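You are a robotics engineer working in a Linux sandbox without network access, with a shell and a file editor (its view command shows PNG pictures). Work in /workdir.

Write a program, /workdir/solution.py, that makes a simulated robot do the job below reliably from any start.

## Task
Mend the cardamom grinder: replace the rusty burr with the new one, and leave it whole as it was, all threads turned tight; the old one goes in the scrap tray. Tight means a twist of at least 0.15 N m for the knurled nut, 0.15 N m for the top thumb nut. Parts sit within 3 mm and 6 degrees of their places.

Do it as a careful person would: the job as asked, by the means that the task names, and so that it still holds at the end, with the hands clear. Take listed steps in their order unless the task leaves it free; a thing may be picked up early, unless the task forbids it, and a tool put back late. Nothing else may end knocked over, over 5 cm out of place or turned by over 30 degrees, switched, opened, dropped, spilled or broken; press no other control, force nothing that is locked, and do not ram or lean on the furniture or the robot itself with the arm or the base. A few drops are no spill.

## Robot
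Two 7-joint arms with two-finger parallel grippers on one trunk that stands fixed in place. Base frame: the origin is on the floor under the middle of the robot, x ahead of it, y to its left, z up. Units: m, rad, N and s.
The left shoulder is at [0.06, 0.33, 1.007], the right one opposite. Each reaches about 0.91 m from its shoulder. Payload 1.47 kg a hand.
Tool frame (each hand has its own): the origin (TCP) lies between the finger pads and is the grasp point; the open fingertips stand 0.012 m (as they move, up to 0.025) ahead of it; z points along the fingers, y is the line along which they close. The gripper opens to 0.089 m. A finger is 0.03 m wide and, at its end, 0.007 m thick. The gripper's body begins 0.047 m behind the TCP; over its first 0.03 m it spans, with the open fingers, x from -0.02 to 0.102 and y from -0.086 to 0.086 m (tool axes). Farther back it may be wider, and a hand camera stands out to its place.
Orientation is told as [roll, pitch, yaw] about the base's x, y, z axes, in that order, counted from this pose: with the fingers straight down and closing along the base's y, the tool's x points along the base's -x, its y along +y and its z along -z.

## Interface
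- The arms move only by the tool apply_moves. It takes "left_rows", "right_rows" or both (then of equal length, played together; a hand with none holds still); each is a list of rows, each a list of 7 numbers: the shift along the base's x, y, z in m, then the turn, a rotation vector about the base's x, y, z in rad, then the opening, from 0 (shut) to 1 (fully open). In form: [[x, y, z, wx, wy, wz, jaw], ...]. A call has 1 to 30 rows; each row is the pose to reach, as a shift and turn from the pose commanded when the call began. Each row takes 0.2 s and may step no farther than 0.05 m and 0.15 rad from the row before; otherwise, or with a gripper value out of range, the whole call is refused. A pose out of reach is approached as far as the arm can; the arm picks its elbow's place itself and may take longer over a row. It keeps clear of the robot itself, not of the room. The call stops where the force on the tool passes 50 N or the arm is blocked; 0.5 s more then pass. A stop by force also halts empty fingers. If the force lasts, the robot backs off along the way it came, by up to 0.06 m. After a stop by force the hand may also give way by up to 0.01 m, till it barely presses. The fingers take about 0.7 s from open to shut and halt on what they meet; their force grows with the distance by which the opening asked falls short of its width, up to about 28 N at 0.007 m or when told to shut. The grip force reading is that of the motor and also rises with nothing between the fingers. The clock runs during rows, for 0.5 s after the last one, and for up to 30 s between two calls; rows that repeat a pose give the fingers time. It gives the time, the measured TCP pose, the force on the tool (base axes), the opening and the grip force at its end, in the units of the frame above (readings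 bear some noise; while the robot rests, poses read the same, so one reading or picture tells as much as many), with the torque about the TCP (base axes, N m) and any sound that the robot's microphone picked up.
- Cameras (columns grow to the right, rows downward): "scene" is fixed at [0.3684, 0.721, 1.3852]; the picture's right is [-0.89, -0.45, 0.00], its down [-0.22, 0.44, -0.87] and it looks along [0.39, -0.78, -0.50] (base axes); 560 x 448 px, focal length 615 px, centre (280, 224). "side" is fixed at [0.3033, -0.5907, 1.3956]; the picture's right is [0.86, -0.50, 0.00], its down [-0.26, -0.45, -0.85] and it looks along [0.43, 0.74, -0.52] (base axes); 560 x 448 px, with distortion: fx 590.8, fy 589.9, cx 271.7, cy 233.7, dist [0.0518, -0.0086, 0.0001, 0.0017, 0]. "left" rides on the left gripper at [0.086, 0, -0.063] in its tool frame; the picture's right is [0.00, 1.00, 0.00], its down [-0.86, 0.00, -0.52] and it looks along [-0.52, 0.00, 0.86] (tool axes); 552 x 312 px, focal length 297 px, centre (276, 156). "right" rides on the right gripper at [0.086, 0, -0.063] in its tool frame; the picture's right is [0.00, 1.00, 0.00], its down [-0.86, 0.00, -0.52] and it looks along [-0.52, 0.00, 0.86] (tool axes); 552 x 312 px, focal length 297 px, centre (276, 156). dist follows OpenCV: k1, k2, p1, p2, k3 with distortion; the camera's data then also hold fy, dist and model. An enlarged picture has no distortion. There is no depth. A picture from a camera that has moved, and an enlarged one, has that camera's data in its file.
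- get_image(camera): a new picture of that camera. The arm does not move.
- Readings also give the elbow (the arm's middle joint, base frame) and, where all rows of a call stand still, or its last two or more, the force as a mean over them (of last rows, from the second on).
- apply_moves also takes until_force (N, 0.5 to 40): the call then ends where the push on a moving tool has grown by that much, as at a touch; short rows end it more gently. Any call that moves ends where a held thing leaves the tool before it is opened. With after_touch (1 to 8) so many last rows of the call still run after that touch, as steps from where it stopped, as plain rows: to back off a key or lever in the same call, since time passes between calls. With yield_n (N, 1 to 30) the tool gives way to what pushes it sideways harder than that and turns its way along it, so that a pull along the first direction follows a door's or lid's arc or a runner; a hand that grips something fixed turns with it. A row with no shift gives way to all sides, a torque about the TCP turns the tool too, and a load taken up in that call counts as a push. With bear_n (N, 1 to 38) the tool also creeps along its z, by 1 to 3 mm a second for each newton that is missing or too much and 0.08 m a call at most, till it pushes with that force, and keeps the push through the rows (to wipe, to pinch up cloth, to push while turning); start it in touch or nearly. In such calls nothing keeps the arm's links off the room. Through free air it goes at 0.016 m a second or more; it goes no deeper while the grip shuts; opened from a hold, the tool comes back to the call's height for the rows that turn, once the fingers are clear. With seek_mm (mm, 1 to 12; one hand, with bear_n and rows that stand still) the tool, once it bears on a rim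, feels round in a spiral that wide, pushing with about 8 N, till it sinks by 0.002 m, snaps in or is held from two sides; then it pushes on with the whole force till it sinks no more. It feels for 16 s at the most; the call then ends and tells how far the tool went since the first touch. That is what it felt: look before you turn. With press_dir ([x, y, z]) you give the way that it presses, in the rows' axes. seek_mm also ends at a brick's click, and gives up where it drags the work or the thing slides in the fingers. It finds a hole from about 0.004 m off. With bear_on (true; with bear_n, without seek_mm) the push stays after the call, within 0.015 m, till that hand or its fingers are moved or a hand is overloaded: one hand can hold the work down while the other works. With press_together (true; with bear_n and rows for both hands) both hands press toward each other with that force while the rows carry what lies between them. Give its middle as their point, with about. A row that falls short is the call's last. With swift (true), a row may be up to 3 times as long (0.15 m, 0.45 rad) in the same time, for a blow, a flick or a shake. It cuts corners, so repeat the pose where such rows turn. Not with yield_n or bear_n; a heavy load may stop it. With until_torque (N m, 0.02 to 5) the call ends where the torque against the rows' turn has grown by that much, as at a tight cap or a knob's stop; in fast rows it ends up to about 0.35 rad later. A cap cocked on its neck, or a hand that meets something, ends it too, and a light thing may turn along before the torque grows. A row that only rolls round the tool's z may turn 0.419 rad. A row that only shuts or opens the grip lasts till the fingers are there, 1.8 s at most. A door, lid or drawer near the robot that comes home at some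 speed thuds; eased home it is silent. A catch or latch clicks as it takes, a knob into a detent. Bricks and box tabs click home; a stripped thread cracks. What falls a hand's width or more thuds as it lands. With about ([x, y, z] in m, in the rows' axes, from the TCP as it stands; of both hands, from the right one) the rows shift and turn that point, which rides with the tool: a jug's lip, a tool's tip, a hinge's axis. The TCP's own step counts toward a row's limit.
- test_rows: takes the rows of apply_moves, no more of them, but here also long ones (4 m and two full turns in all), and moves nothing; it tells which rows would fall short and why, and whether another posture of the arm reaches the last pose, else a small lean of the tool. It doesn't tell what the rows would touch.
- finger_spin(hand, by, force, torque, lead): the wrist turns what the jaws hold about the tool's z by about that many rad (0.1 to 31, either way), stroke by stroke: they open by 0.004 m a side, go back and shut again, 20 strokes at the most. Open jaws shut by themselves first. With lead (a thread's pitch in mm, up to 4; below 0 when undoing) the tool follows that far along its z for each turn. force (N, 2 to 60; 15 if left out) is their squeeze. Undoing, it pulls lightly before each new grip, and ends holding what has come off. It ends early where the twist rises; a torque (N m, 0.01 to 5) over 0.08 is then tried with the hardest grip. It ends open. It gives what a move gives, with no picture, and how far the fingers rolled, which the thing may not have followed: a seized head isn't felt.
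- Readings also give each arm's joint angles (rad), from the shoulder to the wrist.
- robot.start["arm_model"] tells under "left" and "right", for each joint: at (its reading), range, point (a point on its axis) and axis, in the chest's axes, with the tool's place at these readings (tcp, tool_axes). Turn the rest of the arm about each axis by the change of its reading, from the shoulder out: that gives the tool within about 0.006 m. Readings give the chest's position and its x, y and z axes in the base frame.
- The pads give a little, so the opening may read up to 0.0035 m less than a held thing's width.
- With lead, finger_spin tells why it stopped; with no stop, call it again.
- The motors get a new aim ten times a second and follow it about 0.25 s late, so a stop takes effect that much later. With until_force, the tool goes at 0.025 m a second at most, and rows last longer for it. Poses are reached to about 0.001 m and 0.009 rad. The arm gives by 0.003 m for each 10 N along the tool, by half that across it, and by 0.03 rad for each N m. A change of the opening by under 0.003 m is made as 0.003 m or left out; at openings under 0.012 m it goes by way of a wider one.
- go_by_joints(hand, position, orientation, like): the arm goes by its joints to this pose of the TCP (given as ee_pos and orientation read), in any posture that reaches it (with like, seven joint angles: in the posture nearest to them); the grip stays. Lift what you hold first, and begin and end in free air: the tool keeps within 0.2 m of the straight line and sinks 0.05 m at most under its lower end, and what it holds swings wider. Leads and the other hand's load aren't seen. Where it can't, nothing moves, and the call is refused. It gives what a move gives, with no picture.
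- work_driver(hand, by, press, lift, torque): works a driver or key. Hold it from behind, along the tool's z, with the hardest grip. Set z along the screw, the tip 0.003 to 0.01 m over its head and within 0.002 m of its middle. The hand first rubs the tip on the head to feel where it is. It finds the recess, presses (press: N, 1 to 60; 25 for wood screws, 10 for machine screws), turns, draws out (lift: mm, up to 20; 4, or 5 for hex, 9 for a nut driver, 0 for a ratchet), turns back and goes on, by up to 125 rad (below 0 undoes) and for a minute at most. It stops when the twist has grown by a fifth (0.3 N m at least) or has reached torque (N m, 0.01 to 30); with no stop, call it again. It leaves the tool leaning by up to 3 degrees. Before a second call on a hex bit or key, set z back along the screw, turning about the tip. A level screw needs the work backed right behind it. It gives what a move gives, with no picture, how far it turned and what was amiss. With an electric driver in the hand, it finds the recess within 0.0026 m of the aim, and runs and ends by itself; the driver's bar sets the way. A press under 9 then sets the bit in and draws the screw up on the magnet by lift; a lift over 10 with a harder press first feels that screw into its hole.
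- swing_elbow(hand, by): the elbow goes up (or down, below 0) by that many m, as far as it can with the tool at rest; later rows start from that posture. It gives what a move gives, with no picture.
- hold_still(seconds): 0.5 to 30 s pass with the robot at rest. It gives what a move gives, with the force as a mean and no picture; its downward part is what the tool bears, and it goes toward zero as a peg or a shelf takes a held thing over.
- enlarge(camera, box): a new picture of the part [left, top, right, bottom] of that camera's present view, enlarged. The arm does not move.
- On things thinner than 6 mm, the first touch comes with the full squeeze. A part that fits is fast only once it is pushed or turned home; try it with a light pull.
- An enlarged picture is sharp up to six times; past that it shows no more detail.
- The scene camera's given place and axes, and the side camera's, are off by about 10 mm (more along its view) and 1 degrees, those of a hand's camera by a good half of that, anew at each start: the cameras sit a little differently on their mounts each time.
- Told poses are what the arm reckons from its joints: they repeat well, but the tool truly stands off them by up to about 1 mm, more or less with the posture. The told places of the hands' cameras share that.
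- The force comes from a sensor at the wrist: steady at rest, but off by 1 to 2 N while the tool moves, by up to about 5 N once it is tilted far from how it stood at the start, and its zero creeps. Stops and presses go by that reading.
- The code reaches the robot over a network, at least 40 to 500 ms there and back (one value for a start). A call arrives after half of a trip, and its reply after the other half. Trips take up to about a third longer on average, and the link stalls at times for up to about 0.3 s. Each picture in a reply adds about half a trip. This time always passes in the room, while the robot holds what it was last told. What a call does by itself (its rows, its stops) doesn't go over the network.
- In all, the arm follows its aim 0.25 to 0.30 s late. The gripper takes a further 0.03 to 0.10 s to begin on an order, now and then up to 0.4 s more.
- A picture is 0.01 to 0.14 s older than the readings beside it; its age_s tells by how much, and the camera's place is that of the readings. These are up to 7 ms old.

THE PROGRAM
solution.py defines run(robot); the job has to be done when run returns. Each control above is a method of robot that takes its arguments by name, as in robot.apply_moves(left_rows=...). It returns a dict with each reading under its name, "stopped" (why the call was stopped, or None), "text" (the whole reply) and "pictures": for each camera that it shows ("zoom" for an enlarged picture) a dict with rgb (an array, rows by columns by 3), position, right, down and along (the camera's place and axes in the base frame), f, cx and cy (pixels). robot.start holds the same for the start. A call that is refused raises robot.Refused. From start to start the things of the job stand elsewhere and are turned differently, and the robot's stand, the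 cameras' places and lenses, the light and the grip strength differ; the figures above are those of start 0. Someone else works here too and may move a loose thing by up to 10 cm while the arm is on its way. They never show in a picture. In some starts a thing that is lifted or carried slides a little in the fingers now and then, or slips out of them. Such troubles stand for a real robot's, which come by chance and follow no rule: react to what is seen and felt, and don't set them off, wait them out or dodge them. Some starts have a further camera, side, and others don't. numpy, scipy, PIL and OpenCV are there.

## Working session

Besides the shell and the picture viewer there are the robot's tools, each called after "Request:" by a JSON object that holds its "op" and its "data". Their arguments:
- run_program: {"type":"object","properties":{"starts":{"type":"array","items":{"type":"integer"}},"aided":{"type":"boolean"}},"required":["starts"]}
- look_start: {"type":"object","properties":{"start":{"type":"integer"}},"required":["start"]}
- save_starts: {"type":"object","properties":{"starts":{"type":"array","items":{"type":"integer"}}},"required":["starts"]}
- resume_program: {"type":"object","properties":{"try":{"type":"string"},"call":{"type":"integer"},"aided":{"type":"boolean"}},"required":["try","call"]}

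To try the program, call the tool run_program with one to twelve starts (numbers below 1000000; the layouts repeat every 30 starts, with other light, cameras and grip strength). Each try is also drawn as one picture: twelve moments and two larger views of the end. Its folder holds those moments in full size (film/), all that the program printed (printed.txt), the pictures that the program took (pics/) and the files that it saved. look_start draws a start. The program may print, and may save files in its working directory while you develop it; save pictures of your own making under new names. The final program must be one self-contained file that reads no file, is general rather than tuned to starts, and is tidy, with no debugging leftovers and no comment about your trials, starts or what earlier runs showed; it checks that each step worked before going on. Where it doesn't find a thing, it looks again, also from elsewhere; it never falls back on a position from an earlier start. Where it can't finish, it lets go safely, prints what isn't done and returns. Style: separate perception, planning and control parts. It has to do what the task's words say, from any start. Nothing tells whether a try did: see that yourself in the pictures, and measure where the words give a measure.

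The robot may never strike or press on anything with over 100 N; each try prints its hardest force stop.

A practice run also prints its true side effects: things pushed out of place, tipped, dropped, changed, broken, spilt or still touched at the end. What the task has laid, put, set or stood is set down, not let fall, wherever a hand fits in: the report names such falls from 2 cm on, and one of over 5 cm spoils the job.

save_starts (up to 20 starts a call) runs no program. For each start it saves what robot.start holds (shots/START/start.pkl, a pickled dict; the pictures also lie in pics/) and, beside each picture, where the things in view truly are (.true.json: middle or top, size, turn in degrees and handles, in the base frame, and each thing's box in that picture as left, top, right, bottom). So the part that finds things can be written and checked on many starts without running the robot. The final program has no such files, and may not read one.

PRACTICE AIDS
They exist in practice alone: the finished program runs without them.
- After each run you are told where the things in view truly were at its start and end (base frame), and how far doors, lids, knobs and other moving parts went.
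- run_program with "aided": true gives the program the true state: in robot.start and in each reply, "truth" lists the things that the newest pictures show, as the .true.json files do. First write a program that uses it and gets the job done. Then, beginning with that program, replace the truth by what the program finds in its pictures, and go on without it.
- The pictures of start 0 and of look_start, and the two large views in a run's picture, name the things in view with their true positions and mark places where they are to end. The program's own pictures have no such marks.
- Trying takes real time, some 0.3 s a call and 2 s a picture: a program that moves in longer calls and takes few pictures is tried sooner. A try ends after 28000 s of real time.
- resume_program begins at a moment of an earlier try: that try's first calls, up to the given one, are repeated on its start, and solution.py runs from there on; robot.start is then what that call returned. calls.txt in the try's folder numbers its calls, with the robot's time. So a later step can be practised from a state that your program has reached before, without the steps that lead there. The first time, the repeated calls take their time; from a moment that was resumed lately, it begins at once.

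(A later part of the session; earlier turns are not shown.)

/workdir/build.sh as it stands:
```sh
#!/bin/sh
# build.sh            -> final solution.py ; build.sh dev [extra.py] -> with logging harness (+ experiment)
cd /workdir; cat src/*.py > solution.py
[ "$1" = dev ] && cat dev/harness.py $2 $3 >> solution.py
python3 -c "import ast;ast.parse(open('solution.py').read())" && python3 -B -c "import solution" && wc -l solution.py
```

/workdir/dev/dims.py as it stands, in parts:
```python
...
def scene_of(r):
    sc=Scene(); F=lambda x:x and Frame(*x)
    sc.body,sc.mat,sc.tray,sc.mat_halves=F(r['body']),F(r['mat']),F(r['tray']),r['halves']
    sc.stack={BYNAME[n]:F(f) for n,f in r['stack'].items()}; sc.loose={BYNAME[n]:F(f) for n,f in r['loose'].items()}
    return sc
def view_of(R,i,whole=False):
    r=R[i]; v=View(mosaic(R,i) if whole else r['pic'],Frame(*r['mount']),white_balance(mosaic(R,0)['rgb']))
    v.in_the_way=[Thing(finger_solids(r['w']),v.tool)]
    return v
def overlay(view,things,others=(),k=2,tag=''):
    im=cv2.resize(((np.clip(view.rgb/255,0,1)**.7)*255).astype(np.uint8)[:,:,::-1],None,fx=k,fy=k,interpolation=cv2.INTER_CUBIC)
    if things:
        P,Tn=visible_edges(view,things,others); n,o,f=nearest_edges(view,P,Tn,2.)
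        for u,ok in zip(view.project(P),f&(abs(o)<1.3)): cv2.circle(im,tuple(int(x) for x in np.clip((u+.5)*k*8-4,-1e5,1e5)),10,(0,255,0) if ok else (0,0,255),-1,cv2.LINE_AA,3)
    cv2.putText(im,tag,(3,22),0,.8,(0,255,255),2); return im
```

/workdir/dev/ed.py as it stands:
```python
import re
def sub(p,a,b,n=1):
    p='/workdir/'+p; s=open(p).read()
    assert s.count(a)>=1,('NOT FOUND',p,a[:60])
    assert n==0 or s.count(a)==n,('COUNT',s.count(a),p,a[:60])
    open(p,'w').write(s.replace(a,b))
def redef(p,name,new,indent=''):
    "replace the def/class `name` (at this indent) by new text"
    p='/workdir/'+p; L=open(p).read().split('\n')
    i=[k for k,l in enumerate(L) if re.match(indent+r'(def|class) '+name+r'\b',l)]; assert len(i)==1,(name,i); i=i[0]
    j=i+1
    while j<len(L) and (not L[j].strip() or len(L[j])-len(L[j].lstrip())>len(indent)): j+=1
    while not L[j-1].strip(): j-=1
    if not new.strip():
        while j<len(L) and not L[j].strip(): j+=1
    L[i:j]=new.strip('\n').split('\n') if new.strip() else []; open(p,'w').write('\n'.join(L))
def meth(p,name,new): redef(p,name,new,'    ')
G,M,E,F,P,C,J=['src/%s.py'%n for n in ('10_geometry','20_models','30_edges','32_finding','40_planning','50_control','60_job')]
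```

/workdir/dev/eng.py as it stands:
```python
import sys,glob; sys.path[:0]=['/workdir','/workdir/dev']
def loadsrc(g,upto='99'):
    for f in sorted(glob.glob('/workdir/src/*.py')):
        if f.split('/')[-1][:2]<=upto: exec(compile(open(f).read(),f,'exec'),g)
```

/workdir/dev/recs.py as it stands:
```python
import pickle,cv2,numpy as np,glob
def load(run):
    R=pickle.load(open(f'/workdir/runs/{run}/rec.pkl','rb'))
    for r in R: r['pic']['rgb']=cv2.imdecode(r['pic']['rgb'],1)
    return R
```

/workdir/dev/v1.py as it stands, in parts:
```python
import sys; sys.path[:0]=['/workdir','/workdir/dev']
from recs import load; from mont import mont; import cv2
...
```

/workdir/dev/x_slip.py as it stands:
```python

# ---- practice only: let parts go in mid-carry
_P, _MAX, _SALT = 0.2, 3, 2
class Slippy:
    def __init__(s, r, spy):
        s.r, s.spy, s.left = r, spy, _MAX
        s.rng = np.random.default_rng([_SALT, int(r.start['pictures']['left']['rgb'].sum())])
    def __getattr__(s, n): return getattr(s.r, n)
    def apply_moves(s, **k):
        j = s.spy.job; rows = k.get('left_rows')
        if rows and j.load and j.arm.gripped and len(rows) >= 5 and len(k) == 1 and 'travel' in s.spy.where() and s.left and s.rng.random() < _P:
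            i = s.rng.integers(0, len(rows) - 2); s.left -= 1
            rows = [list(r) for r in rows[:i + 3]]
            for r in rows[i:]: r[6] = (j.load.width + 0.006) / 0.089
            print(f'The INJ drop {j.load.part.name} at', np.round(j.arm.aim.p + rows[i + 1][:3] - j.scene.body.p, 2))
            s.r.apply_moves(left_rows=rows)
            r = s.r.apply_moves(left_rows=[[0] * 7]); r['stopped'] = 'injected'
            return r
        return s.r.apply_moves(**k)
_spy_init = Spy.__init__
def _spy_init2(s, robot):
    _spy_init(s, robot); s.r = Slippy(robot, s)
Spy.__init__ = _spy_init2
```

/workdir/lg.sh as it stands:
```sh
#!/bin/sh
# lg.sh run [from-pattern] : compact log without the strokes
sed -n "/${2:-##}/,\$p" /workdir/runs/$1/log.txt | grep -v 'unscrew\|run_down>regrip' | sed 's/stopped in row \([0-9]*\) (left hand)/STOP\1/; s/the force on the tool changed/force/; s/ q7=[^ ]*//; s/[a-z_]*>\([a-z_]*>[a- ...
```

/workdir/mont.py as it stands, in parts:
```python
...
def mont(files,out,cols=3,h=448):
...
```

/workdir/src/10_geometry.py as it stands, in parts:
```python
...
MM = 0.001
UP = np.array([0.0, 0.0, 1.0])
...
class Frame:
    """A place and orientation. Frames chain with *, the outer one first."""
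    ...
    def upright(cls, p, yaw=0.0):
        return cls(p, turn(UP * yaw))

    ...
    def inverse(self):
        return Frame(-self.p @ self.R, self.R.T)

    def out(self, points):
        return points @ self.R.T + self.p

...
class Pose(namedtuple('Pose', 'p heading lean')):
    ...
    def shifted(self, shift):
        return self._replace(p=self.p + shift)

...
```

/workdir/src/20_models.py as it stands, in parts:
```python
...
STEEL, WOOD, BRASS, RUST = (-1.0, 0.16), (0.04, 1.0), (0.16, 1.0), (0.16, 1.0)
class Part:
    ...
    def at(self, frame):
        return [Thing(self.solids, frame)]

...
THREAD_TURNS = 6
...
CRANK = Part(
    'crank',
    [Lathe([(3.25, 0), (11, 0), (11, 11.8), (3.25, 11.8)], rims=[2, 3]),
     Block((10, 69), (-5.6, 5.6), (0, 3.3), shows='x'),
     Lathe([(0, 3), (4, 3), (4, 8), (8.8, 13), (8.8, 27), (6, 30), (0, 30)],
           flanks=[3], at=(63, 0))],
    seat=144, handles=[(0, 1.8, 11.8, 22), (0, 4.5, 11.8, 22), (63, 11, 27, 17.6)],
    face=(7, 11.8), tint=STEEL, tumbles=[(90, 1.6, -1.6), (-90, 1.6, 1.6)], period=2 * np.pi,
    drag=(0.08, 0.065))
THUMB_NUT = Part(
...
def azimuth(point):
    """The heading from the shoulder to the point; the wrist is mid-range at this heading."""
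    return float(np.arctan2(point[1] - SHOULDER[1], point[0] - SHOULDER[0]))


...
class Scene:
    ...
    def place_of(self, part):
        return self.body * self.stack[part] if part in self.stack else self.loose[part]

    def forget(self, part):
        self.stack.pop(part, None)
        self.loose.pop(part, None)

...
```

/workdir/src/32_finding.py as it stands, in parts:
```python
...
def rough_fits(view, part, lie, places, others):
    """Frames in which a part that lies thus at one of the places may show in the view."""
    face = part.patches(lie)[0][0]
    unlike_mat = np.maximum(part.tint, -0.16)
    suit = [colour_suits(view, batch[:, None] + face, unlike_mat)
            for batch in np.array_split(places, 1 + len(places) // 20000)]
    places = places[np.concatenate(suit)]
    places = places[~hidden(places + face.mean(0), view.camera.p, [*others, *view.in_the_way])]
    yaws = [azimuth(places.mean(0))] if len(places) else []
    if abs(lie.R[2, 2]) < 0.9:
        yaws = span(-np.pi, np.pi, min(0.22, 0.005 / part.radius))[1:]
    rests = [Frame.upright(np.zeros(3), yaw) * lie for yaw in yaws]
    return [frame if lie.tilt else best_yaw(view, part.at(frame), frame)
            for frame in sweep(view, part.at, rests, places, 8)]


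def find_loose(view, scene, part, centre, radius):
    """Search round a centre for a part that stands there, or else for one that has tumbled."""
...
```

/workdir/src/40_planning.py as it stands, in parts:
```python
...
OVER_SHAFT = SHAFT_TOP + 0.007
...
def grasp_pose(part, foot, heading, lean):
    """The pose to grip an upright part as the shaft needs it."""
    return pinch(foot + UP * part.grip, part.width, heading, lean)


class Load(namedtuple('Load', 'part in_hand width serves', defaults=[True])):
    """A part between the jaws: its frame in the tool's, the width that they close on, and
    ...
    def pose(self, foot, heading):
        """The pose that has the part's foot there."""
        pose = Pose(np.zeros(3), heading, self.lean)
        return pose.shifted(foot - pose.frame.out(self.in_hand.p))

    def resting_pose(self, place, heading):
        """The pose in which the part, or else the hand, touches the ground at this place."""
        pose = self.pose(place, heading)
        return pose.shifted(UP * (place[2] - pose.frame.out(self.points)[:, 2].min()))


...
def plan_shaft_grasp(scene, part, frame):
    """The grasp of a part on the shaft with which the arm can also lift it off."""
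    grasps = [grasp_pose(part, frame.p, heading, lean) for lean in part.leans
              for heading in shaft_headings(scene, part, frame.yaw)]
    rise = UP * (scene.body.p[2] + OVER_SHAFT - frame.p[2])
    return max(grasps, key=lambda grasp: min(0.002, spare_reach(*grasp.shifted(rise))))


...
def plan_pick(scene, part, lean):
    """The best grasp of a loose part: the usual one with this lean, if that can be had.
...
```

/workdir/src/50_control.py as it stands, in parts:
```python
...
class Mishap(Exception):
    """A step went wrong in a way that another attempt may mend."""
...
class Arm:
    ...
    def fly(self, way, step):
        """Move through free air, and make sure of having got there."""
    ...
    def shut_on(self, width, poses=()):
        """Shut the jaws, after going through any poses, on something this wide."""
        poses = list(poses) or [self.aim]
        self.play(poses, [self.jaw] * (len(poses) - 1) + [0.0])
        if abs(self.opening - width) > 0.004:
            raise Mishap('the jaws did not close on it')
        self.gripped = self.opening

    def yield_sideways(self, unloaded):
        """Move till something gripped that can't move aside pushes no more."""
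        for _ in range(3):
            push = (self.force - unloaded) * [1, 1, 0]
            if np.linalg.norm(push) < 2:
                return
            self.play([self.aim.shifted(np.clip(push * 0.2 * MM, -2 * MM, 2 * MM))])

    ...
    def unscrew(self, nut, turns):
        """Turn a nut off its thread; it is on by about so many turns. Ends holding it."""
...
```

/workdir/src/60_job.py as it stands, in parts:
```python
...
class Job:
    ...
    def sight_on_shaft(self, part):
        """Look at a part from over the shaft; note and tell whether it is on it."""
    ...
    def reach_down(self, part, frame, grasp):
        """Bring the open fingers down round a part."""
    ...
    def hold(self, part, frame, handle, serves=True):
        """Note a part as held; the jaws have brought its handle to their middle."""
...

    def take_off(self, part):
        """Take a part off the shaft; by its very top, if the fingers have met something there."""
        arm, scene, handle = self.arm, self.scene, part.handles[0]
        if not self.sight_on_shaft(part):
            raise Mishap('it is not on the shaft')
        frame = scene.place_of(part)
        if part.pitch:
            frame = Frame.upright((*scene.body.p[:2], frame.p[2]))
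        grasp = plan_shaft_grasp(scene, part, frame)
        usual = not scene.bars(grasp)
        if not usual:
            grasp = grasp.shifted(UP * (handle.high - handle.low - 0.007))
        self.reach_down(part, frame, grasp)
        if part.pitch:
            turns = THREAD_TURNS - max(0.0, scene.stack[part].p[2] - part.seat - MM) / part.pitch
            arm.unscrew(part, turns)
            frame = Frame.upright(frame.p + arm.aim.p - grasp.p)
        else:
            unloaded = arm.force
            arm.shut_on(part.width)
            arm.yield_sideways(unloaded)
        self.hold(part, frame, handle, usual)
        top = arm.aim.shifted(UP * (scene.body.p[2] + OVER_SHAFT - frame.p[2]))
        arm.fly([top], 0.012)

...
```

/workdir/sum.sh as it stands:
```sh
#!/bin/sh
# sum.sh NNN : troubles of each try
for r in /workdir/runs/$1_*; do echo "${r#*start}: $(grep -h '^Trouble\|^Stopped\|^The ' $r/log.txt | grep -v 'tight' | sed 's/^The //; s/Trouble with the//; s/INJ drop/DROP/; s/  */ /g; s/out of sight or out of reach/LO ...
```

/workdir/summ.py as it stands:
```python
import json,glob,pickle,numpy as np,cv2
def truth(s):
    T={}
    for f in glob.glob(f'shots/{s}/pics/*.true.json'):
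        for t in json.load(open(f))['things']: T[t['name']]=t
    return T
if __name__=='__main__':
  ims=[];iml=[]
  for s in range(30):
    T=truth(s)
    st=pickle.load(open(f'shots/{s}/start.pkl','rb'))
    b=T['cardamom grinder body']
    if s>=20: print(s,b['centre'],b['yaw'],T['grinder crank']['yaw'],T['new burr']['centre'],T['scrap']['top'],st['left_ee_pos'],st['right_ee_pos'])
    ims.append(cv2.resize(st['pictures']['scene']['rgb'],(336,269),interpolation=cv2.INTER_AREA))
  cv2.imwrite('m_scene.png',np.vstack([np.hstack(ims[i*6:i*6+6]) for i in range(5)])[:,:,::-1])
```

```bash
cd /workdir && cat > /tmp/e1.py <<'EOF'
import sys; sys.path.insert(0,'/workdir/dev')
from ed import *
meth(J,'take_off','''
    def take_off(self, part):
        """Take a part off the shaft. A nut is gripped where the fingers haven't met anything."""
        arm, scene = self.arm, self.scene
        if not self.sight_on_shaft(part):
            raise Mishap('it is not on the shaft')
        frame = scene.place_of(part)
        if part.pitch:
            frame = Frame.upright((*scene.body.p[:2], frame.p[2]))
            grasp = min((grasp_pose(part, frame.p, azimuth(frame.p) + angle, 0.0)
                         for angle in (0.0, -1.6, -0.8, 0.8)), key=scene.bars)
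            self.reach_down(part, frame, grasp)
            turns = THREAD_TURNS - max(0.0, scene.stack[part].p[2] - part.seat - MM) / part.pitch
            arm.unscrew(part, turns)
            frame = Frame.upright(frame.p + arm.aim.p - grasp.p)
        else:
            self.reach_down(part, frame, plan_shaft_grasp(scene, part, frame))
            unloaded = arm.force
            arm.shut_on(part.width)
            arm.yield_sideways(unloaded)
        self.hold(part, frame, part.handles[0])
        top = arm.aim.shifted(UP * (scene.body.p[2] + OVER_SHAFT - frame.p[2]))
        arm.fly([top], 0.012)
''')
sub(M,"""    face=(7, 11.8), tint=STEEL, tumbles=[(90, 1.6, -1.6), (-90, 1.6, 1.6)], period=2 * np.pi,
    drag=(0.08, 0.065))""","""    face=(7, 11.8), tint=STEEL, tumbles=[(90, 1.6, -1.6), (-90, 1.6, 1.6), (0, -164.5, 0)],
    period=2 * np.pi, drag=(0.08, 0.065))""")
sub(F,"""    if abs(lie.R[2, 2]) < 0.9:
        yaws =""","""    if lie.tilt and (part.period or abs(lie.R[2, 2]) < 0.9):
        yaws =""")
EOF
python3 /tmp/e1.py && ./build.sh && cd dev && cat > /tmp/t1.py <<'EOF'
import sys; sys.path.insert(0,'/workdir/dev')
from dims import *
import time
R=load('040_start137')
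ims=[]
for i,r in enumerate(R):
    if not 123<=r['n']<=190: continue
    whole='overviews' in r['tag']
    if whole and not (i+3<len(R) and R[i+3]['n']==r['n']+3 and 'overviews' in R[i+3]['tag']): continue
    sc=scene_of(r); sc.forget(CRANK); v=view_of(R,i,whole)
    t=r['T']['grinder crank']; t0=time.time()
    c=np.array(t['centre'])
    fit=find_loose(v,sc,CRANK,c if not whole else np.array([*c[:2],sc.mat.p[2]]),0.1 if whole else 0.045)
    print(r['n'],i,r['tag'][-20:],t['centre'],t['yaw'],t['tilt'],'|',fit and (round(fit.support,2),fit.count,fit.frame.out(np.array([.0305,0,.015]))*1000,round(np.degrees(fit.frame.yaw)),round(np.degrees(fit.frame.tilt))),round(time.time()-t0,1))
    if fit and not whole:
        ims.append(overlay(v,CRANK.at(fit.frame),k=1)); sc.loose[CRANK]=fit.frame
        p=plan_pick(sc,CRANK,0.0); print('  pick',p)
        if p:
            ld=Load(CRANK,p.pose.frame.inverse()*fit.frame,p.handle.width); print('  lean',ld.lean,'landing tilt',np.degrees((ld.resting_pose(np.zeros(3),0.).frame*ld.in_hand).tilt))
mont(ims,'/workdir/m.png',2,400)
EOF
python3 /tmp/t1.py
```

```text
2234 solution.py
124 51 ver>survey>overviews [0.717, 0.118, 0.745] -68.0 164 | (0.49, 79, array([766.87,   9.37, 746.34]), -11, 90) 6.7
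129 55 ver>survey>overviews [0.717, 0.118, 0.745] -68.0 164 | (0.46, 68, array([713.95, 205.51, 814.35]), -164, 90) 6.6
134 59 ver>survey>overviews [0.717, 0.118, 0.745] -68.0 164 | (0.68, 130, array([720.72, 112.63, 744.18]), -68, 165) 13.5
139 63 ver>survey>overviews [0.717, 0.118, 0.745] -68.0 164 | (0.74, 98, array([719.1 , 115.16, 744.44]), 112, 164) 7.6
144 67 >pick_up>sight_loose [0.717, 0.118, 0.745] -68.0 164 | (0.78, 114, array([716.7 , 118.18, 743.88]), -69, 165) 8.0
  pick Pick(pose=Pose(p=array([0.73, 0.09, 0.77]), heading=np.float64(-1.2056283673976331), lean=0.0), handle=Handle(x=np.float64(0.063), low=np.float64(0.011), high=np.float64(0.027), width=np.float64(0.0176)), serves=False)
  lean 1.0 landing tilt 108.3827360206662
146 68 _up>survey>overviews [0.717, 0.118, 0.745] -68.0 164 | (0.61, 118, array([757.91,  25.03, 744.38]), 177, 165) 9.5
151 72 _up>survey>overviews [0.717, 0.118, 0.745] -68.0 164 | (0.41, 75, array([713.58, 204.94, 814.36]), -163, 90) 8.7
156 76 _up>survey>overviews [0.717, 0.118, 0.745] -68.0 164 | (0.79, 128, array([717.75, 118.51, 744.42]), -68, 164) 12.2
161 80 _up>survey>overviews [0.717, 0.118, 0.745] -68.0 164 | (0.74, 101, array([722.49, 107.56, 744.57]), 113, 164) 6.2
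166 84 >pick_up>sight_loose [0.717, 0.118, 0.745] -68.0 164 | (0.9, 117, array([716.82, 118.21, 744.02]), -69, 164) 8.2
  pick Pick(pose=Pose(p=array([0.73, 0.09, 0.77]), heading=np.float64(-1.2035336888130752), lean=0.0), handle=Handle(x=np.float64(0.063), low=np.float64(0.011), high=np.float64(0.027), width=np.float64(0.0176)), serves=False)
  lean 1.0 landing tilt 107.22579695428168
168 85 _up>survey>overviews [0.717, 0.118, 0.745] -68.0 164 | (0.36, 74, array([728.73,  23.24, 755.38]), 5, 0) 9.2
173 89 _up>survey>overviews [0.717, 0.118, 0.745] -68.0 164 | (0.4, 84, array([713.82, 205.71, 814.37]), -164, 90) 8.8
178 93 _up>survey>overviews [0.717, 0.118, 0.745] -68.0 164 | (0.88, 130, array([717.25, 117.94, 744.42]), -68, 164) 14.2
183 97 _up>survey>overviews [0.717, 0.118, 0.745] -68.0 164 | (0.75, 99, array([722.52, 107.96, 744.37]), 113, 165) 6.7
188 101 _up>survey>overviews [0.717, 0.118, 0.745] -68.0 164 | (0.77, 138, array([717.01, 118.23, 744.35]), -69, 164) 13.2
```

```bash
cd /workdir && ./build.sh dev dev/x_slip.py
```

```text
2356 solution.py
```

Request:
{"op": "run_program", "data": {"starts": [148,137,152,153], "aided": true}}

```text
start 148: the program ran to its end; ended at 790 s after 447 calls; force stops 0; side effects: none; picture: runs/041_start148/film.png
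truly, at the start (base frame, m): cardamom grinder body middle [0.619, 0.122, 0.82], turned -105.0 degrees; new burr middle [0.718, 0.0, 0.752], turned -16.0 degrees; grinding ring middle [0.619, 0.122, 0.816], turned -105.0 degrees; grinder hopper middle [0.619, 0.122, 0.842], turned -105.0 degrees; grinder crank middle [0.598, 0.101, 0.896], turned -135.0 degrees; knurled nut middle [0.619, 0.122, 0.876], turned -105.0 degrees; top thumb nut middle [0.619, 0.122, 0.903], turned -105.0 degrees; rusty burr middle [0.619, 0.122, 0.82], turned -105.0 degrees; scrap top [0.705, -0.085, 0.741], turned -90.0 degrees; dry tag middle [0.56, -0.368, 0.767], turned 0.0 degrees
truly, at the end (base frame, m): cardamom grinder body middle [0.62, 0.121, 0.82], turned -106.0 degrees; new burr middle [0.62, 0.121, 0.82], turned -13.0 degrees; grinding ring middle [0.62, 0.121, 0.816], turned -104.0 degrees; grinder hopper middle [0.62, 0.121, 0.842], turned -105.0 degrees; grinder crank middle [0.599, 0.099, 0.896], turned -135.0 degrees; knurled nut middle [0.62, 0.121, 0.876], turned 32.0 degrees; top thumb nut middle [0.62, 0.121, 0.903], turned -16.0 degrees; rusty burr middle [0.705, -0.085, 0.756], turned -120.0 degrees; scrap top [0.705, -0.085, 0.741], turned -90.0 degrees; clean tag middle [0.56, -0.408, 0.767], turned 0.0 degrees; dry tag middle [0.56, -0.368, 0.767], turned 0.0 degrees; tag block middle [0.56, -0.388, 0.735], turned -90.0 degrees
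The thumb nut is tight: 0.26 N m.
The grinder is mended.
t =789.6

start 137: the program ran to its end; ended at 390 s after 213 calls; force stops 0; side effects: cm burr old was dropped, not set down; picture: runs/041_start137/film.png
truly, at the start (base frame, m): cardamom grinder body middle [0.692, 0.242, 0.82], turned -74.0 degrees; new burr middle [0.628, -0.023, 0.752], turned 64.0 degrees; grinding ring middle [0.692, 0.242, 0.816], turned -74.0 degrees; grinder hopper middle [0.692, 0.242, 0.842], turned -74.0 degrees; grinder crank middle [0.685, 0.212, 0.896], turned -104.0 degrees; knurled nut middle [0.692, 0.242, 0.876], turned -74.0 degrees; top thumb nut middle [0.692, 0.242, 0.903], turned -74.0 degrees; rusty burr middle [0.692, 0.242, 0.82], turned -74.0 degrees; scrap top [0.748, -0.022, 0.741], turned -92.0 degrees; small tea glass middle [0.61, 0.505, 0.764], turned -90.0 degrees; small tea glass middle [0.61, 0.59, 0.764], turned -90.0 degrees
truly, at the end (base frame, m): cardamom grinder body middle [0.693, 0.242, 0.82], turned -74.0 degrees; new burr middle [0.628, -0.023, 0.752], turned 64.0 degrees; grinding ring middle [0.776, 0.096, 0.748], turned 15.0 degrees; grinder hopper middle [0.617, 0.102, 0.766], turned -50.0 degrees; grinder crank middle [0.623, 0.381, 0.752], turned 92.0 degrees; knurled nut middle [0.704, 0.104, 0.742], turned 99.0 degrees; top thumb nut middle [0.696, 0.389, 0.747], turned 114.0 degrees; rusty burr middle [0.676, 0.124, 0.748], turned 58.0 degrees; scrap top [0.748, -0.022, 0.741], turned -92.0 degrees; clean tag middle [0.61, -0.358, 0.767], turned 0.0 degrees; dry tag middle [0.61, -0.318, 0.767], turned 0.0 degrees; tag block middle [0.61, -0.338, 0.735], turned -90.0 degrees
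Stopped: the rusty burr cannot be got at.
Not done: scrap the rusty burr, fit the new burr, fit the grinding ring, fit the hopper, fit the knurled nut, t =390.0

start 152: the program ran to its end; ended at 724 s after 391 calls; force stops 0; side effects: none; picture: runs/041_start152/film.png
truly, at the start (base frame, m): cardamom grinder body middle [0.674, 0.117, 0.82], turned -129.0 degrees; new burr middle [0.701, -0.029, 0.752], turned 98.0 degrees; grinding ring middle [0.674, 0.117, 0.816], turned -129.0 degrees; grinder hopper middle [0.674, 0.117, 0.842], turned -129.0 degrees; grinder crank middle [0.646, 0.107, 0.896], turned -159.0 degrees; knurled nut middle [0.674, 0.117, 0.876], turned -129.0 degrees; top thumb nut middle [0.674, 0.117, 0.903], turned -129.0 degrees; rusty burr middle [0.674, 0.117, 0.82], turned -129.0 degrees; scrap top [0.675, -0.12, 0.741], turned -91.0 degrees
truly, at the end (base frame, m): cardamom grinder body middle [0.674, 0.117, 0.82], turned -130.0 degrees; new burr middle [0.674, 0.117, 0.82], turned 120.0 degrees; grinding ring middle [0.674, 0.117, 0.816], turned -126.0 degrees; grinder hopper middle [0.675, 0.118, 0.842], turned -130.0 degrees; grinder crank middle [0.645, 0.108, 0.896], turned -163.0 degrees; knurled nut middle [0.674, 0.117, 0.876], turned 75.0 degrees; top thumb nut middle [0.674, 0.117, 0.903], turned 25.0 degrees; rusty burr middle [0.676, -0.121, 0.756], turned -149.0 degrees; scrap top [0.675, -0.119, 0.741], turned -91.0 degrees; dry tag middle [0.61, -0.418, 0.767], turned 0.0 degrees; clean tag middle [0.61, -0.458, 0.767], turned 0.0 degrees; tag block middle [0.61, -0.438, 0.735], turned -90.0 degrees
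The thumb nut is tight: 0.26 N m.
The grinder is mended.
t =724.4

start 153: the program ran to its end; ended at 715 s after 363 calls; force stops 0; side effects: none; picture: runs/041_start153/film.png
truly, at the start (base frame, m): cardamom grinder body middle [0.689, 0.197, 0.82], turned -70.0 degrees; new burr middle [0.557, 0.048, 0.752], turned 41.0 degrees; grinding ring middle [0.689, 0.197, 0.816], turned -70.0 degrees; grinder hopper middle [0.689, 0.197, 0.842], turned -70.0 degrees; grinder crank middle [0.684, 0.167, 0.896], turned -100.0 degrees; knurled nut middle [0.689, 0.197, 0.876], turned -70.0 degrees; top thumb nut middle [0.689, 0.197, 0.903], turned -70.0 degrees; rusty burr middle [0.689, 0.197, 0.82], turned -70.0 degrees; scrap top [0.691, 0.031, 0.741], turned -94.0 degrees; small tea glass middle [0.56, 0.455, 0.764], turned -90.0 degrees
truly, at the end (base frame, m): cardamom grinder body middle [0.688, 0.196, 0.82], turned -70.0 degrees; new burr middle [0.689, 0.196, 0.82], turned 55.0 degrees; grinding ring middle [0.688, 0.196, 0.816], turned -69.0 degrees; grinder hopper middle [0.689, 0.196, 0.842], turned 109.0 degrees; grinder crank middle [0.683, 0.166, 0.896], turned -101.0 degrees; knurled nut middle [0.688, 0.196, 0.876], turned 85.0 degrees; top thumb nut middle [0.688, 0.196, 0.903], turned 88.0 degrees; rusty burr middle [0.691, 0.031, 0.756], turned -85.0 degrees; scrap top [0.691, 0.031, 0.741], turned -94.0 degrees; clean tag middle [0.56, -0.408, 0.767], turned 0.0 degrees; dry tag middle [0.56, -0.368, 0.767], turned 0.0 degrees; tag block middle [0.56, -0.388, 0.735], turned -90.0 degrees
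The thumb nut is tight: 0.26 N m.
The grinder is mended.
t =714.8
```

```bash
cd /workdir && ./sum.sh 041 && ./lg.sh 041_start153 '## fit hopper' 175 | grep -v 'pic[0-9]\| track sup' | head -60
```

```text
137: DROP crank at [-.01 -.1 .12]  crank slip.  crank: the fingers met something. DROP grinding ring at [ .04 -.09 .15]  grinding ring slip. DROP rusty burr at [ . -.05 .18]  rusty burr slip. rusty burr is LOST. Stopped: the rusty burr cannot be got at. 
148: DROP thumb nut at [.01 .05 .16]  thumb nut slip. thumb nut is LOST.  knurled nut: the fingers met something. DROP thumb nut at [.08 .08 .1 ]  thumb nut slip. DROP hopper at [-.02 -.1 .14]  hopper slip. grinder is mended. 
152: DROP crank at [.04 .07 .14]  crank slip. DROP crank at [.05 .17 .13]  crank slip.  grinding ring slip. grinder is mended. 
153: DROP hopper at [-.11 -.18 .13]  hopper slip. grinder is mended. 
## fit hopper call 202
 pick (array([ .574 -.039 .8 ]) np.float64(-.54) .0 .02 True)
 ~ body e=[-2. -.2 -1.8] yaw=-69.7/-69.0 tilt=.1/0 
 ~ grinding ring stack e=[-1.8 -.2 -.9] yaw=-11.6/-69.0 tilt=.9/0 [ .2 .3 68.9]
203 t=396.3 pick_up>travel r10 p=[.5748 -.0395 .8513] F=[.3 -.5 .0] Mz=.01 w=.0332 cpu=1.3
 ~ hopper e=[-2.1 .5 -1.8] yaw=-31.1/149.0 tilt=.1/0 
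205 t=397.6 pick_up>reach_down r1 p=[.5746 -.0393 .8221] F=[.0 -.3 -.5] Mz=.01 w=.0332 
206 t=400.7 reach_down>lower r8 p=[.5742 -.0406 .8019] F=[.3 -.3 .0] Mz=.01 w=.0332 
207 t=402.0 pick_up>shut_on r1 p=[.5743 -.0403 .8018] F=[.4 -.1 -.1] Mz=.01 w=.02 
 ~ load hopper [-.5 .1 65.7] e=[-2.3 .2 -1.8] yaw=-31.1/149.0 tilt=.1/0
208 t=403.4 fit>pick_up r4 p=[.5744 -.04 .8515] F=[.2 -.2 -1.7] Mz=.02 w=.02 opper[.576 -.04 .815]y149t0 
209 t=407.3 put_on>travel r15 p=[.6881 .1962 .9833] F=[.2 -.1 -2.0] Mz=.01 w=.02 opper[.689 .197 .947]y110t0 
 ~ body e=[-2.1 -.6 -1.1] yaw=-69.8/-69.0 tilt=.1/0 
 ~ load hopper [-.5 .2 65.9] e=[-1.4 -.1 -1.2] yaw=-69.6/110.0 tilt=.0/0
211 t=408.5 fit>put_on r1 p=[.6869 .1955 .9727] F=[.2 .1 -1.7] Mz=.0 w=.02 opper[.688 .196 .937]y109t0 
212 t=415.3 slide_down>lower r30 p=[.6874 .1965 .8836] F=[1.0 1.9 -2.4] Mz=.01 w=.02 opper[.688 .197 .848]y109t0 
213 t=416.6 slide_down>lower r3 p=[.6876 .1963 .8809] F=[.0 1.1 -2.4] Mz=.01 w=.02 opper[.689 .197 .845]y109t0 STOP3: force 
214 t=417.6 let_go>open r1 p=[.687 .1955 .8814] F=[.3 -.3 -.3] Mz=.02 w=.0323 opper[.689 .197 .842]y109t0 
 ~ hopper stack e=[-2. -.5 -1.1] yaw=-70.1/109.0 tilt=.1/0 [ . . 76.]
215 t=419.0 fit>rise r3 p=[.6875 .1963 .9433] F=[.2 -.2 -.2] Mz=.01 w=.0323 
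216 t=420.2 sight_on_shaft>travel r1 p=[.6872 .1961 .9452] F=[.4 -.2 -.5] Mz=.01 w=.0323 
## fit knurled nut call 217
 pick (array([.605 .319 .763]) np.float64(.0) .0 .033 True)
 ~ body e=[-2.1 -.6 -1.5] yaw=-69.8/-69.0 tilt=.2/0 
 ~ hopper stack e=[-1.7 -.5 -1.7] yaw=-70.8/109.0 tilt=.3/0 [-. -. 75.9]
218 t=423.7 pick_up>travel r10 p=[.6045 .3181 .8325] F=[.3 -.3 .2] Mz=.01 w=.0456 cpu=.6
 ~ knurled nut e=[-1.8 -.5 -.8] yaw=.3/114.0 tilt=.6/0 
220 t=425.1 pick_up>reach_down r2 p=[.6049 .3182 .7739] F=[-.4 .1 -.2] Mz=.01 w=.0456 
221 t=426.5 reach_down>lower r4 p=[.606 .3177 .7633] F=[.1 -.1 .4] Mz=.01 w=.0456 
222 t=427.6 pick_up>shut_on r1 p=[.6057 .3181 .763] F=[.1 -.5 .3] Mz=.01 w=.0312 d nut[.607 .318 .742]y113t0 
 ~ load knurled nut [-.2 . 25.4] e=[-1.8 1.9 -.8] yaw=.2/113.0 tilt=.6/0
223 t=429.1 fit>pick_up r4 p=[.6053 .317 .8134] F=[-.4 -.5 -1.2] Mz=.01 w=.0312 d nut[.606 .318 .792]y113t0 
224 t=432.0 put_on>travel r10 p=[.6879 .1949 .943] F=[-.1 .0 -1.3] Mz=.01 w=.0312 d nut[.688 .195 .922]y101t1 
 ~ body e=[-1.9 . -1.3] yaw=-69.8/-69.0 tilt=.1/0 
 ~ load knurled nut [-.3 .2 26.6] e=[-1.2 .8 -1.6] yaw=-11.7/101.0 tilt=.0/1
226 t=433.1 fit>put_on r1 p=[.6884 .1964 .9335] F=[-.1 .0 -1.0] Mz=.01 w=.0312 d nut[.689 .197 .913]y101t0 
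227 t=436.2 slide_down>lower r11 p=[.6884 .1966 .9042] F=[.0 .1 .3] Mz=.03 w=.0312 d nut[.689 .197 .883]y101t0 STOP11: force 
228 t=438.9 put_on>start_thread r10 p=[.6878 .1961 .9039] F=[-3.5 2.4 .9] Mz=.03 w=.0312 d nut[.689 .197 .883]y32t0 
229 t=440.7 start_thread>tug r5 p=[.6878 .1961 .9039] F=[-1.2 1.4 -.6] Mz=-.01 w=.0312 STOP5: force 
230 t=441.6 start_thread>tug r1 p=[.6878 .1961 .9039] F=[-.7 .6 .0] Mz=-.02 w=.0312 
231 t=442.7 let_go>open r1 p=[.6879 .1954 .9035] F=[.2 -.1 -.3] Mz=.02 w=.0456 
 ~ knurled nut stack e=[-1.8 -.1 -.8] yaw=-80.4/32.0 tilt=.1/0 [ . . 141.5]
232 t=443.6 run_down>reach_for_nut r1 p=[.6879 .1954 .9044] F=[-.4 -.1 -.5] Mz=.01 w=.0456 
234 t=448.6 run_down>yield_sideways r1 p=[.6875 .197 .9048] F=[-.2 2.5 -.4] Mz=.03 w=.034 
235 t=449.5 run_down>yield_sideways r1 p=[.6875 .1971 .9048] F=[-.4 .9 -.5] Mz=.03 w=.034 
236 t=452.9 run_down>run_down r14 p=[.6876 .1964 .9034] F=[-1.9 -.8 .2] Mz=.01 w=.034 d nut[.689 .197 .882]y77t0 
238 t=462.1 run_down>run_down r14 p=[.6879 .1967 .9024] F=[.2 -.1 -.2] Mz=.03 w=.034 d nut[.689 .197 .881]y125t0 
240 t=471.2 run_down>run_down r14 p=[.6879 .1966 .9015] F=[.0 -.3 -.5] Mz=.03 w=.0336 d nut[.689 .197 .88]y173t0 
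242 t=480.6 run_down>run_down r14 p=[.6876 .1965 .8999] F=[-.7 -.7 .0] Mz=.03 w=.0332 d nut[.689 .197 .879]y-138t0 
244 t=489.6 run_down>run_down r14 p=[.6879 .1967 .8993] F=[-.1 -.2 -.9] Mz=.0 w=.0328 opper[.689 .196 .842]y109t0 d nut[.689 .197 .878]y-88t0 
246 t=498.9 run_down>run_down r14 p=[.6879 .1969 .8982] F=[.2 -.5 -.1] Mz=.0 w=.0316 d nut[.689 .197 .877]y-34t0 
248 t=504.5 run_down>yield_sideways r1 p=[.6877 .1974 .8977] F=[-.4 .2 -.5] Mz=.03 w=.0312 
249 t=506.6 run_down>run_down r7 p=[.6879 .1968 .897] F=[2.6 -1.8 -.1] Mz=.02 w=.0312 d nut[.689 .197 .876]y165t0 
250 t=509.6 run_down>run_down r24 p=[.6877 .1964 .8968] F=[.4 .1 -.1] Mz=-.16 w=.0312 opper[.689 .197 .842]y109t0 d nut[.689 .197 .876]y100t0 STOP12: the torque grew by the am
251 t=510.7 run_down>open r1 p=[.6877 .1964 .8968] F=[-.3 .0 -.6] Mz=.01 w=.0456 
 ~ knurled nut stack e=[-1.8 -.1 -1.3] yaw=-69.8/100.0 tilt=.1/0 [ . . 134.]
252 t=511.9 yaw_error>rise r2 p=[.6875 .1962 .941] F=[-.4 -.4 -.7] Mz=.01 w=.0456 
253 t=513.2 yaw_error>travel r3 p=[.6883 .1951 .9446] F=[-.3 -.4 -.2] Mz=.01 w=.0328 
 ~ body e=[-2.3 -.7 -1.6] yaw=-69.8/-69.0 tilt=.2/0 
 ~ hopper stack e=[-2. -.4 -1.6] yaw=-71.0/109.0 tilt=.2/0 [ . . 76.]
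```

View /workdir/runs/041_start137/film.png

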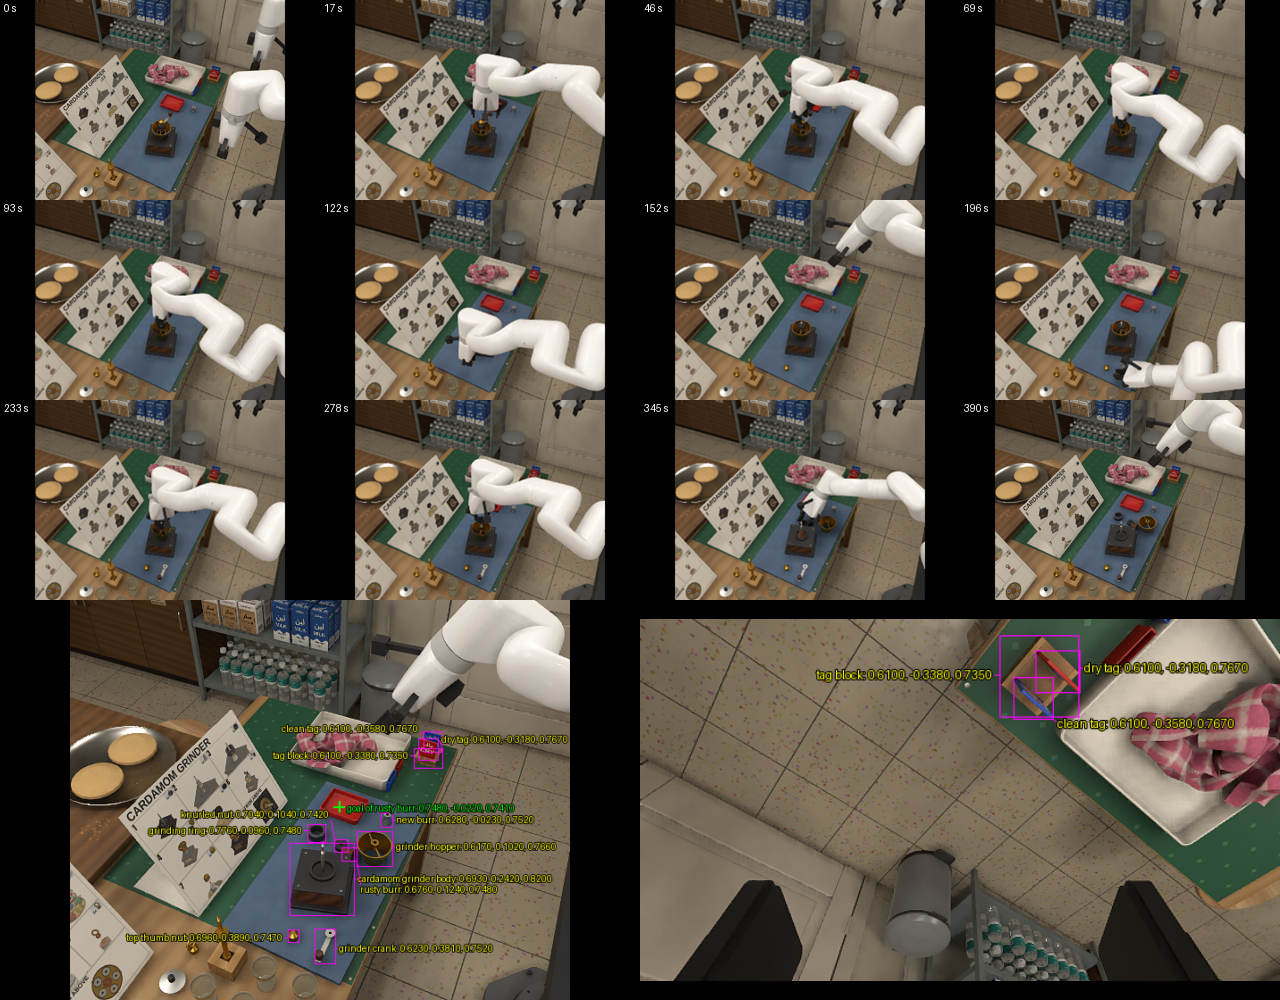

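```bash
cd /workdir && ./lg.sh 041_start137 'INJ drop rusty' 175 | grep -v 'pic[0-9]\| track sup' | head -50; cat dev/recs.py; cat dev/layouts.py | head -40; ls dev
```

```text
The INJ drop rusty burr at [ . -.05 .18]
188 t=368.4 set_down>travel r15 p=[.6977 .1709 .9104] F=[-.4 .7 1.4] Mz=-.07 w=.0 burr[.676 .124 .748]y58t100 
Trouble with the rusty burr: it left the fingers.
189 t=369.5 recover>open r1 p=[.6977 .1709 .9104] F=[-.5 .6 1.4] Mz=-.05 w=.0307 
190 t=370.5 recover>rise r1 p=[.6974 .1708 .9136] F=[-.7 .9 1.1] Mz=-.08 w=.0307 
191 t=371.9 sight_on_shaft>travel r3 p=[.6867 .2432 .9456] F=[-.9 .9 1.1] Mz=-.07 w=.0307 
 ~ body e=[-.4 -.3 -.5] yaw=-74.0/-74.0 tilt=.1/0 
193 t=373.1 travel>rise r1 p=[.6868 .2428 .9467] F=[-.5 .8 1.1] Mz=-.08 w=.0307 
194 t=375.9 overviews>travel r10 p=[.5866 .1696 1.2392] F=[-.6 .6 1.1] Mz=-.04 w=.0885 
 find_loose sup=.80 n=49
 pick None
 ~ body e=[-.8 -.2 -.7] yaw=-74.0/-74.0 tilt=.0/0 
199 t=380.2 overviews>travel r1 p=[.5868 .1693 1.2379] F=[-.9 .8 .8] Mz=-.06 w=.0885 cpu=2.6
 find_loose sup=.82 n=49
 pick None
The rusty burr is out of sight or out of reach.
## find rusty burr call 203
 pick None
 ~ body e=[-.5 -.3 -.7] yaw=-74.0/-74.0 tilt=.0/0 
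204 t=385.2 find>overviews>travel r1 p=[.5868 .1693 1.2379] F=[-.9 .6 .9] Mz=-.05 w=.0885 cpu=3.2
 find_loose sup=.82 n=49
 pick None
Stopped: the rusty burr cannot be got at.
 ~ body e=[-.4 -.3 -.7] yaw=-73.9/-74.0 tilt=.0/0 
 ~ rusty burr e=[ . -.5 -.2] yaw=77.8/58.0 tilt=98.7/100 
209 t=389.1 withdraw>open r1 p=[.5868 .1693 1.2379] F=[-.9 .6 .7] Mz=-.06 w=.0885 cpu=2.1
210 t=390.0 withdraw>travel r1 p=[.5868 .1693 1.2379] F=[-.9 .7 .7] Mz=-.06 w=.0885 
Not done: scrap the rusty burr fit the new burr fit the grinding ring fit the hopper fit the knurled nut fit the crank fit the thumb nut.
import pickle,cv2,numpy as np,glob
def load(run):
    R=pickle.load(open(f'/workdir/runs/{run}/rec.pkl','rb'))
    for r in R: r['pic']['rgb']=cv2.imdecode(r['pic']['rgb'],1)
    return R
from dims import *
import os; os.chdir('/workdir')
from summ import truth
MATS={0:(.705,.061,-92),1:(.702,.053,-90),2:(.705,.08,-89),3:(.646,.131,-90),4:(.718,.116,-90),5:(.664,.017,-93),8:(.7,.06,-90),10:(.674,.018,-91),16:(.721,.111,-87),19:(.64,.211,-90),21:(.695,.063,-92),22:(.721,.072,-92),26:(.654,.114,-88),27:(.647,.109,-93)}
def layout(s):
    T=truth(s); sc=Scene(); sc.body=tframe(T,'cardamom grinder body')
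    if s in MATS: x,y,a=MATS[s]
    else:
        st=pickle.load(open(f'shots/{s}/start.pkl','rb'))['pictures']['scene']
        g=white_balance(st['rgb']); v=View(st,Frame(),1 if g is None else g); m,h=find_mat(v,.737)
        fit=track(v,sc.grinder,sc.body,.04,[.003]*3+[.01]*3); d=sc.body.p-fit.frame.p
        x,y,a=m.p[0]+d[0],m.p[1]+d[1],np.degrees(m.yaw)
        if __name__=='__main__': print(s,m.p,h,d,a)
    sc.mat=Frame.upright((x,y,.737),np.radians(a)); sc.mat_halves=np.array([.269,.149])
    t=T['scrap']; sc.tray=Frame.upright((*t['top'][:2],.737),np.radians(t['yaw']+90))
    sc.loose[NEW_BURR]=tframe(T,'new burr'); sc.stack[CRANK]=Frame.upright(UP*CRANK.seat,np.radians(-30))
    return sc
if __name__=='__main__':
    np.set_printoptions(precision=3)
    for s in range(30): layout(s)
aided.py
ba.py
dims.py
e1.py
e2.py
e3.py
e4.py
e5.py
ed.py
eng.py
good_035.py
good_039.py
harness.py
kin.py
layouts.py
lib0.py
lib1.py
mkresume.py
mounts.pkl
recs.py
show.py
t_adj.py
t_cal.py
t_chg.py
t_col.py
t_col2.py
t_drop.py
t_fall.py
t_hand.py
t_held.py
t_knob.py
t_lie.py
t_mc.py
t_neg.py
t_one.py
t_plan.py
t_shaft.py
t_tmp.py
t_tum.py
t_yaw.py
t_yaw2.py
t_yaw3.py
v1.py
v2.py
x_hand.py
x_inj.py
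x_resume.py
x_slip.py
x_stop.py
x_survey.py
x_thread.py
x_yaw.py
```

```bash
cd /workdir && ./build.sh && awk 'length>100' solution.py | wc -l && grep -n 'open(\|pickle\|truth' solution.py | grep -v 'arm.open\|self.open\|def open' ; python3 -m pyflakes solution.py 2>&1 | head; cp solution.py dev/cand_042.py
```

```text
2234 solution.py
0
python3.13: No module named pyflakes
```

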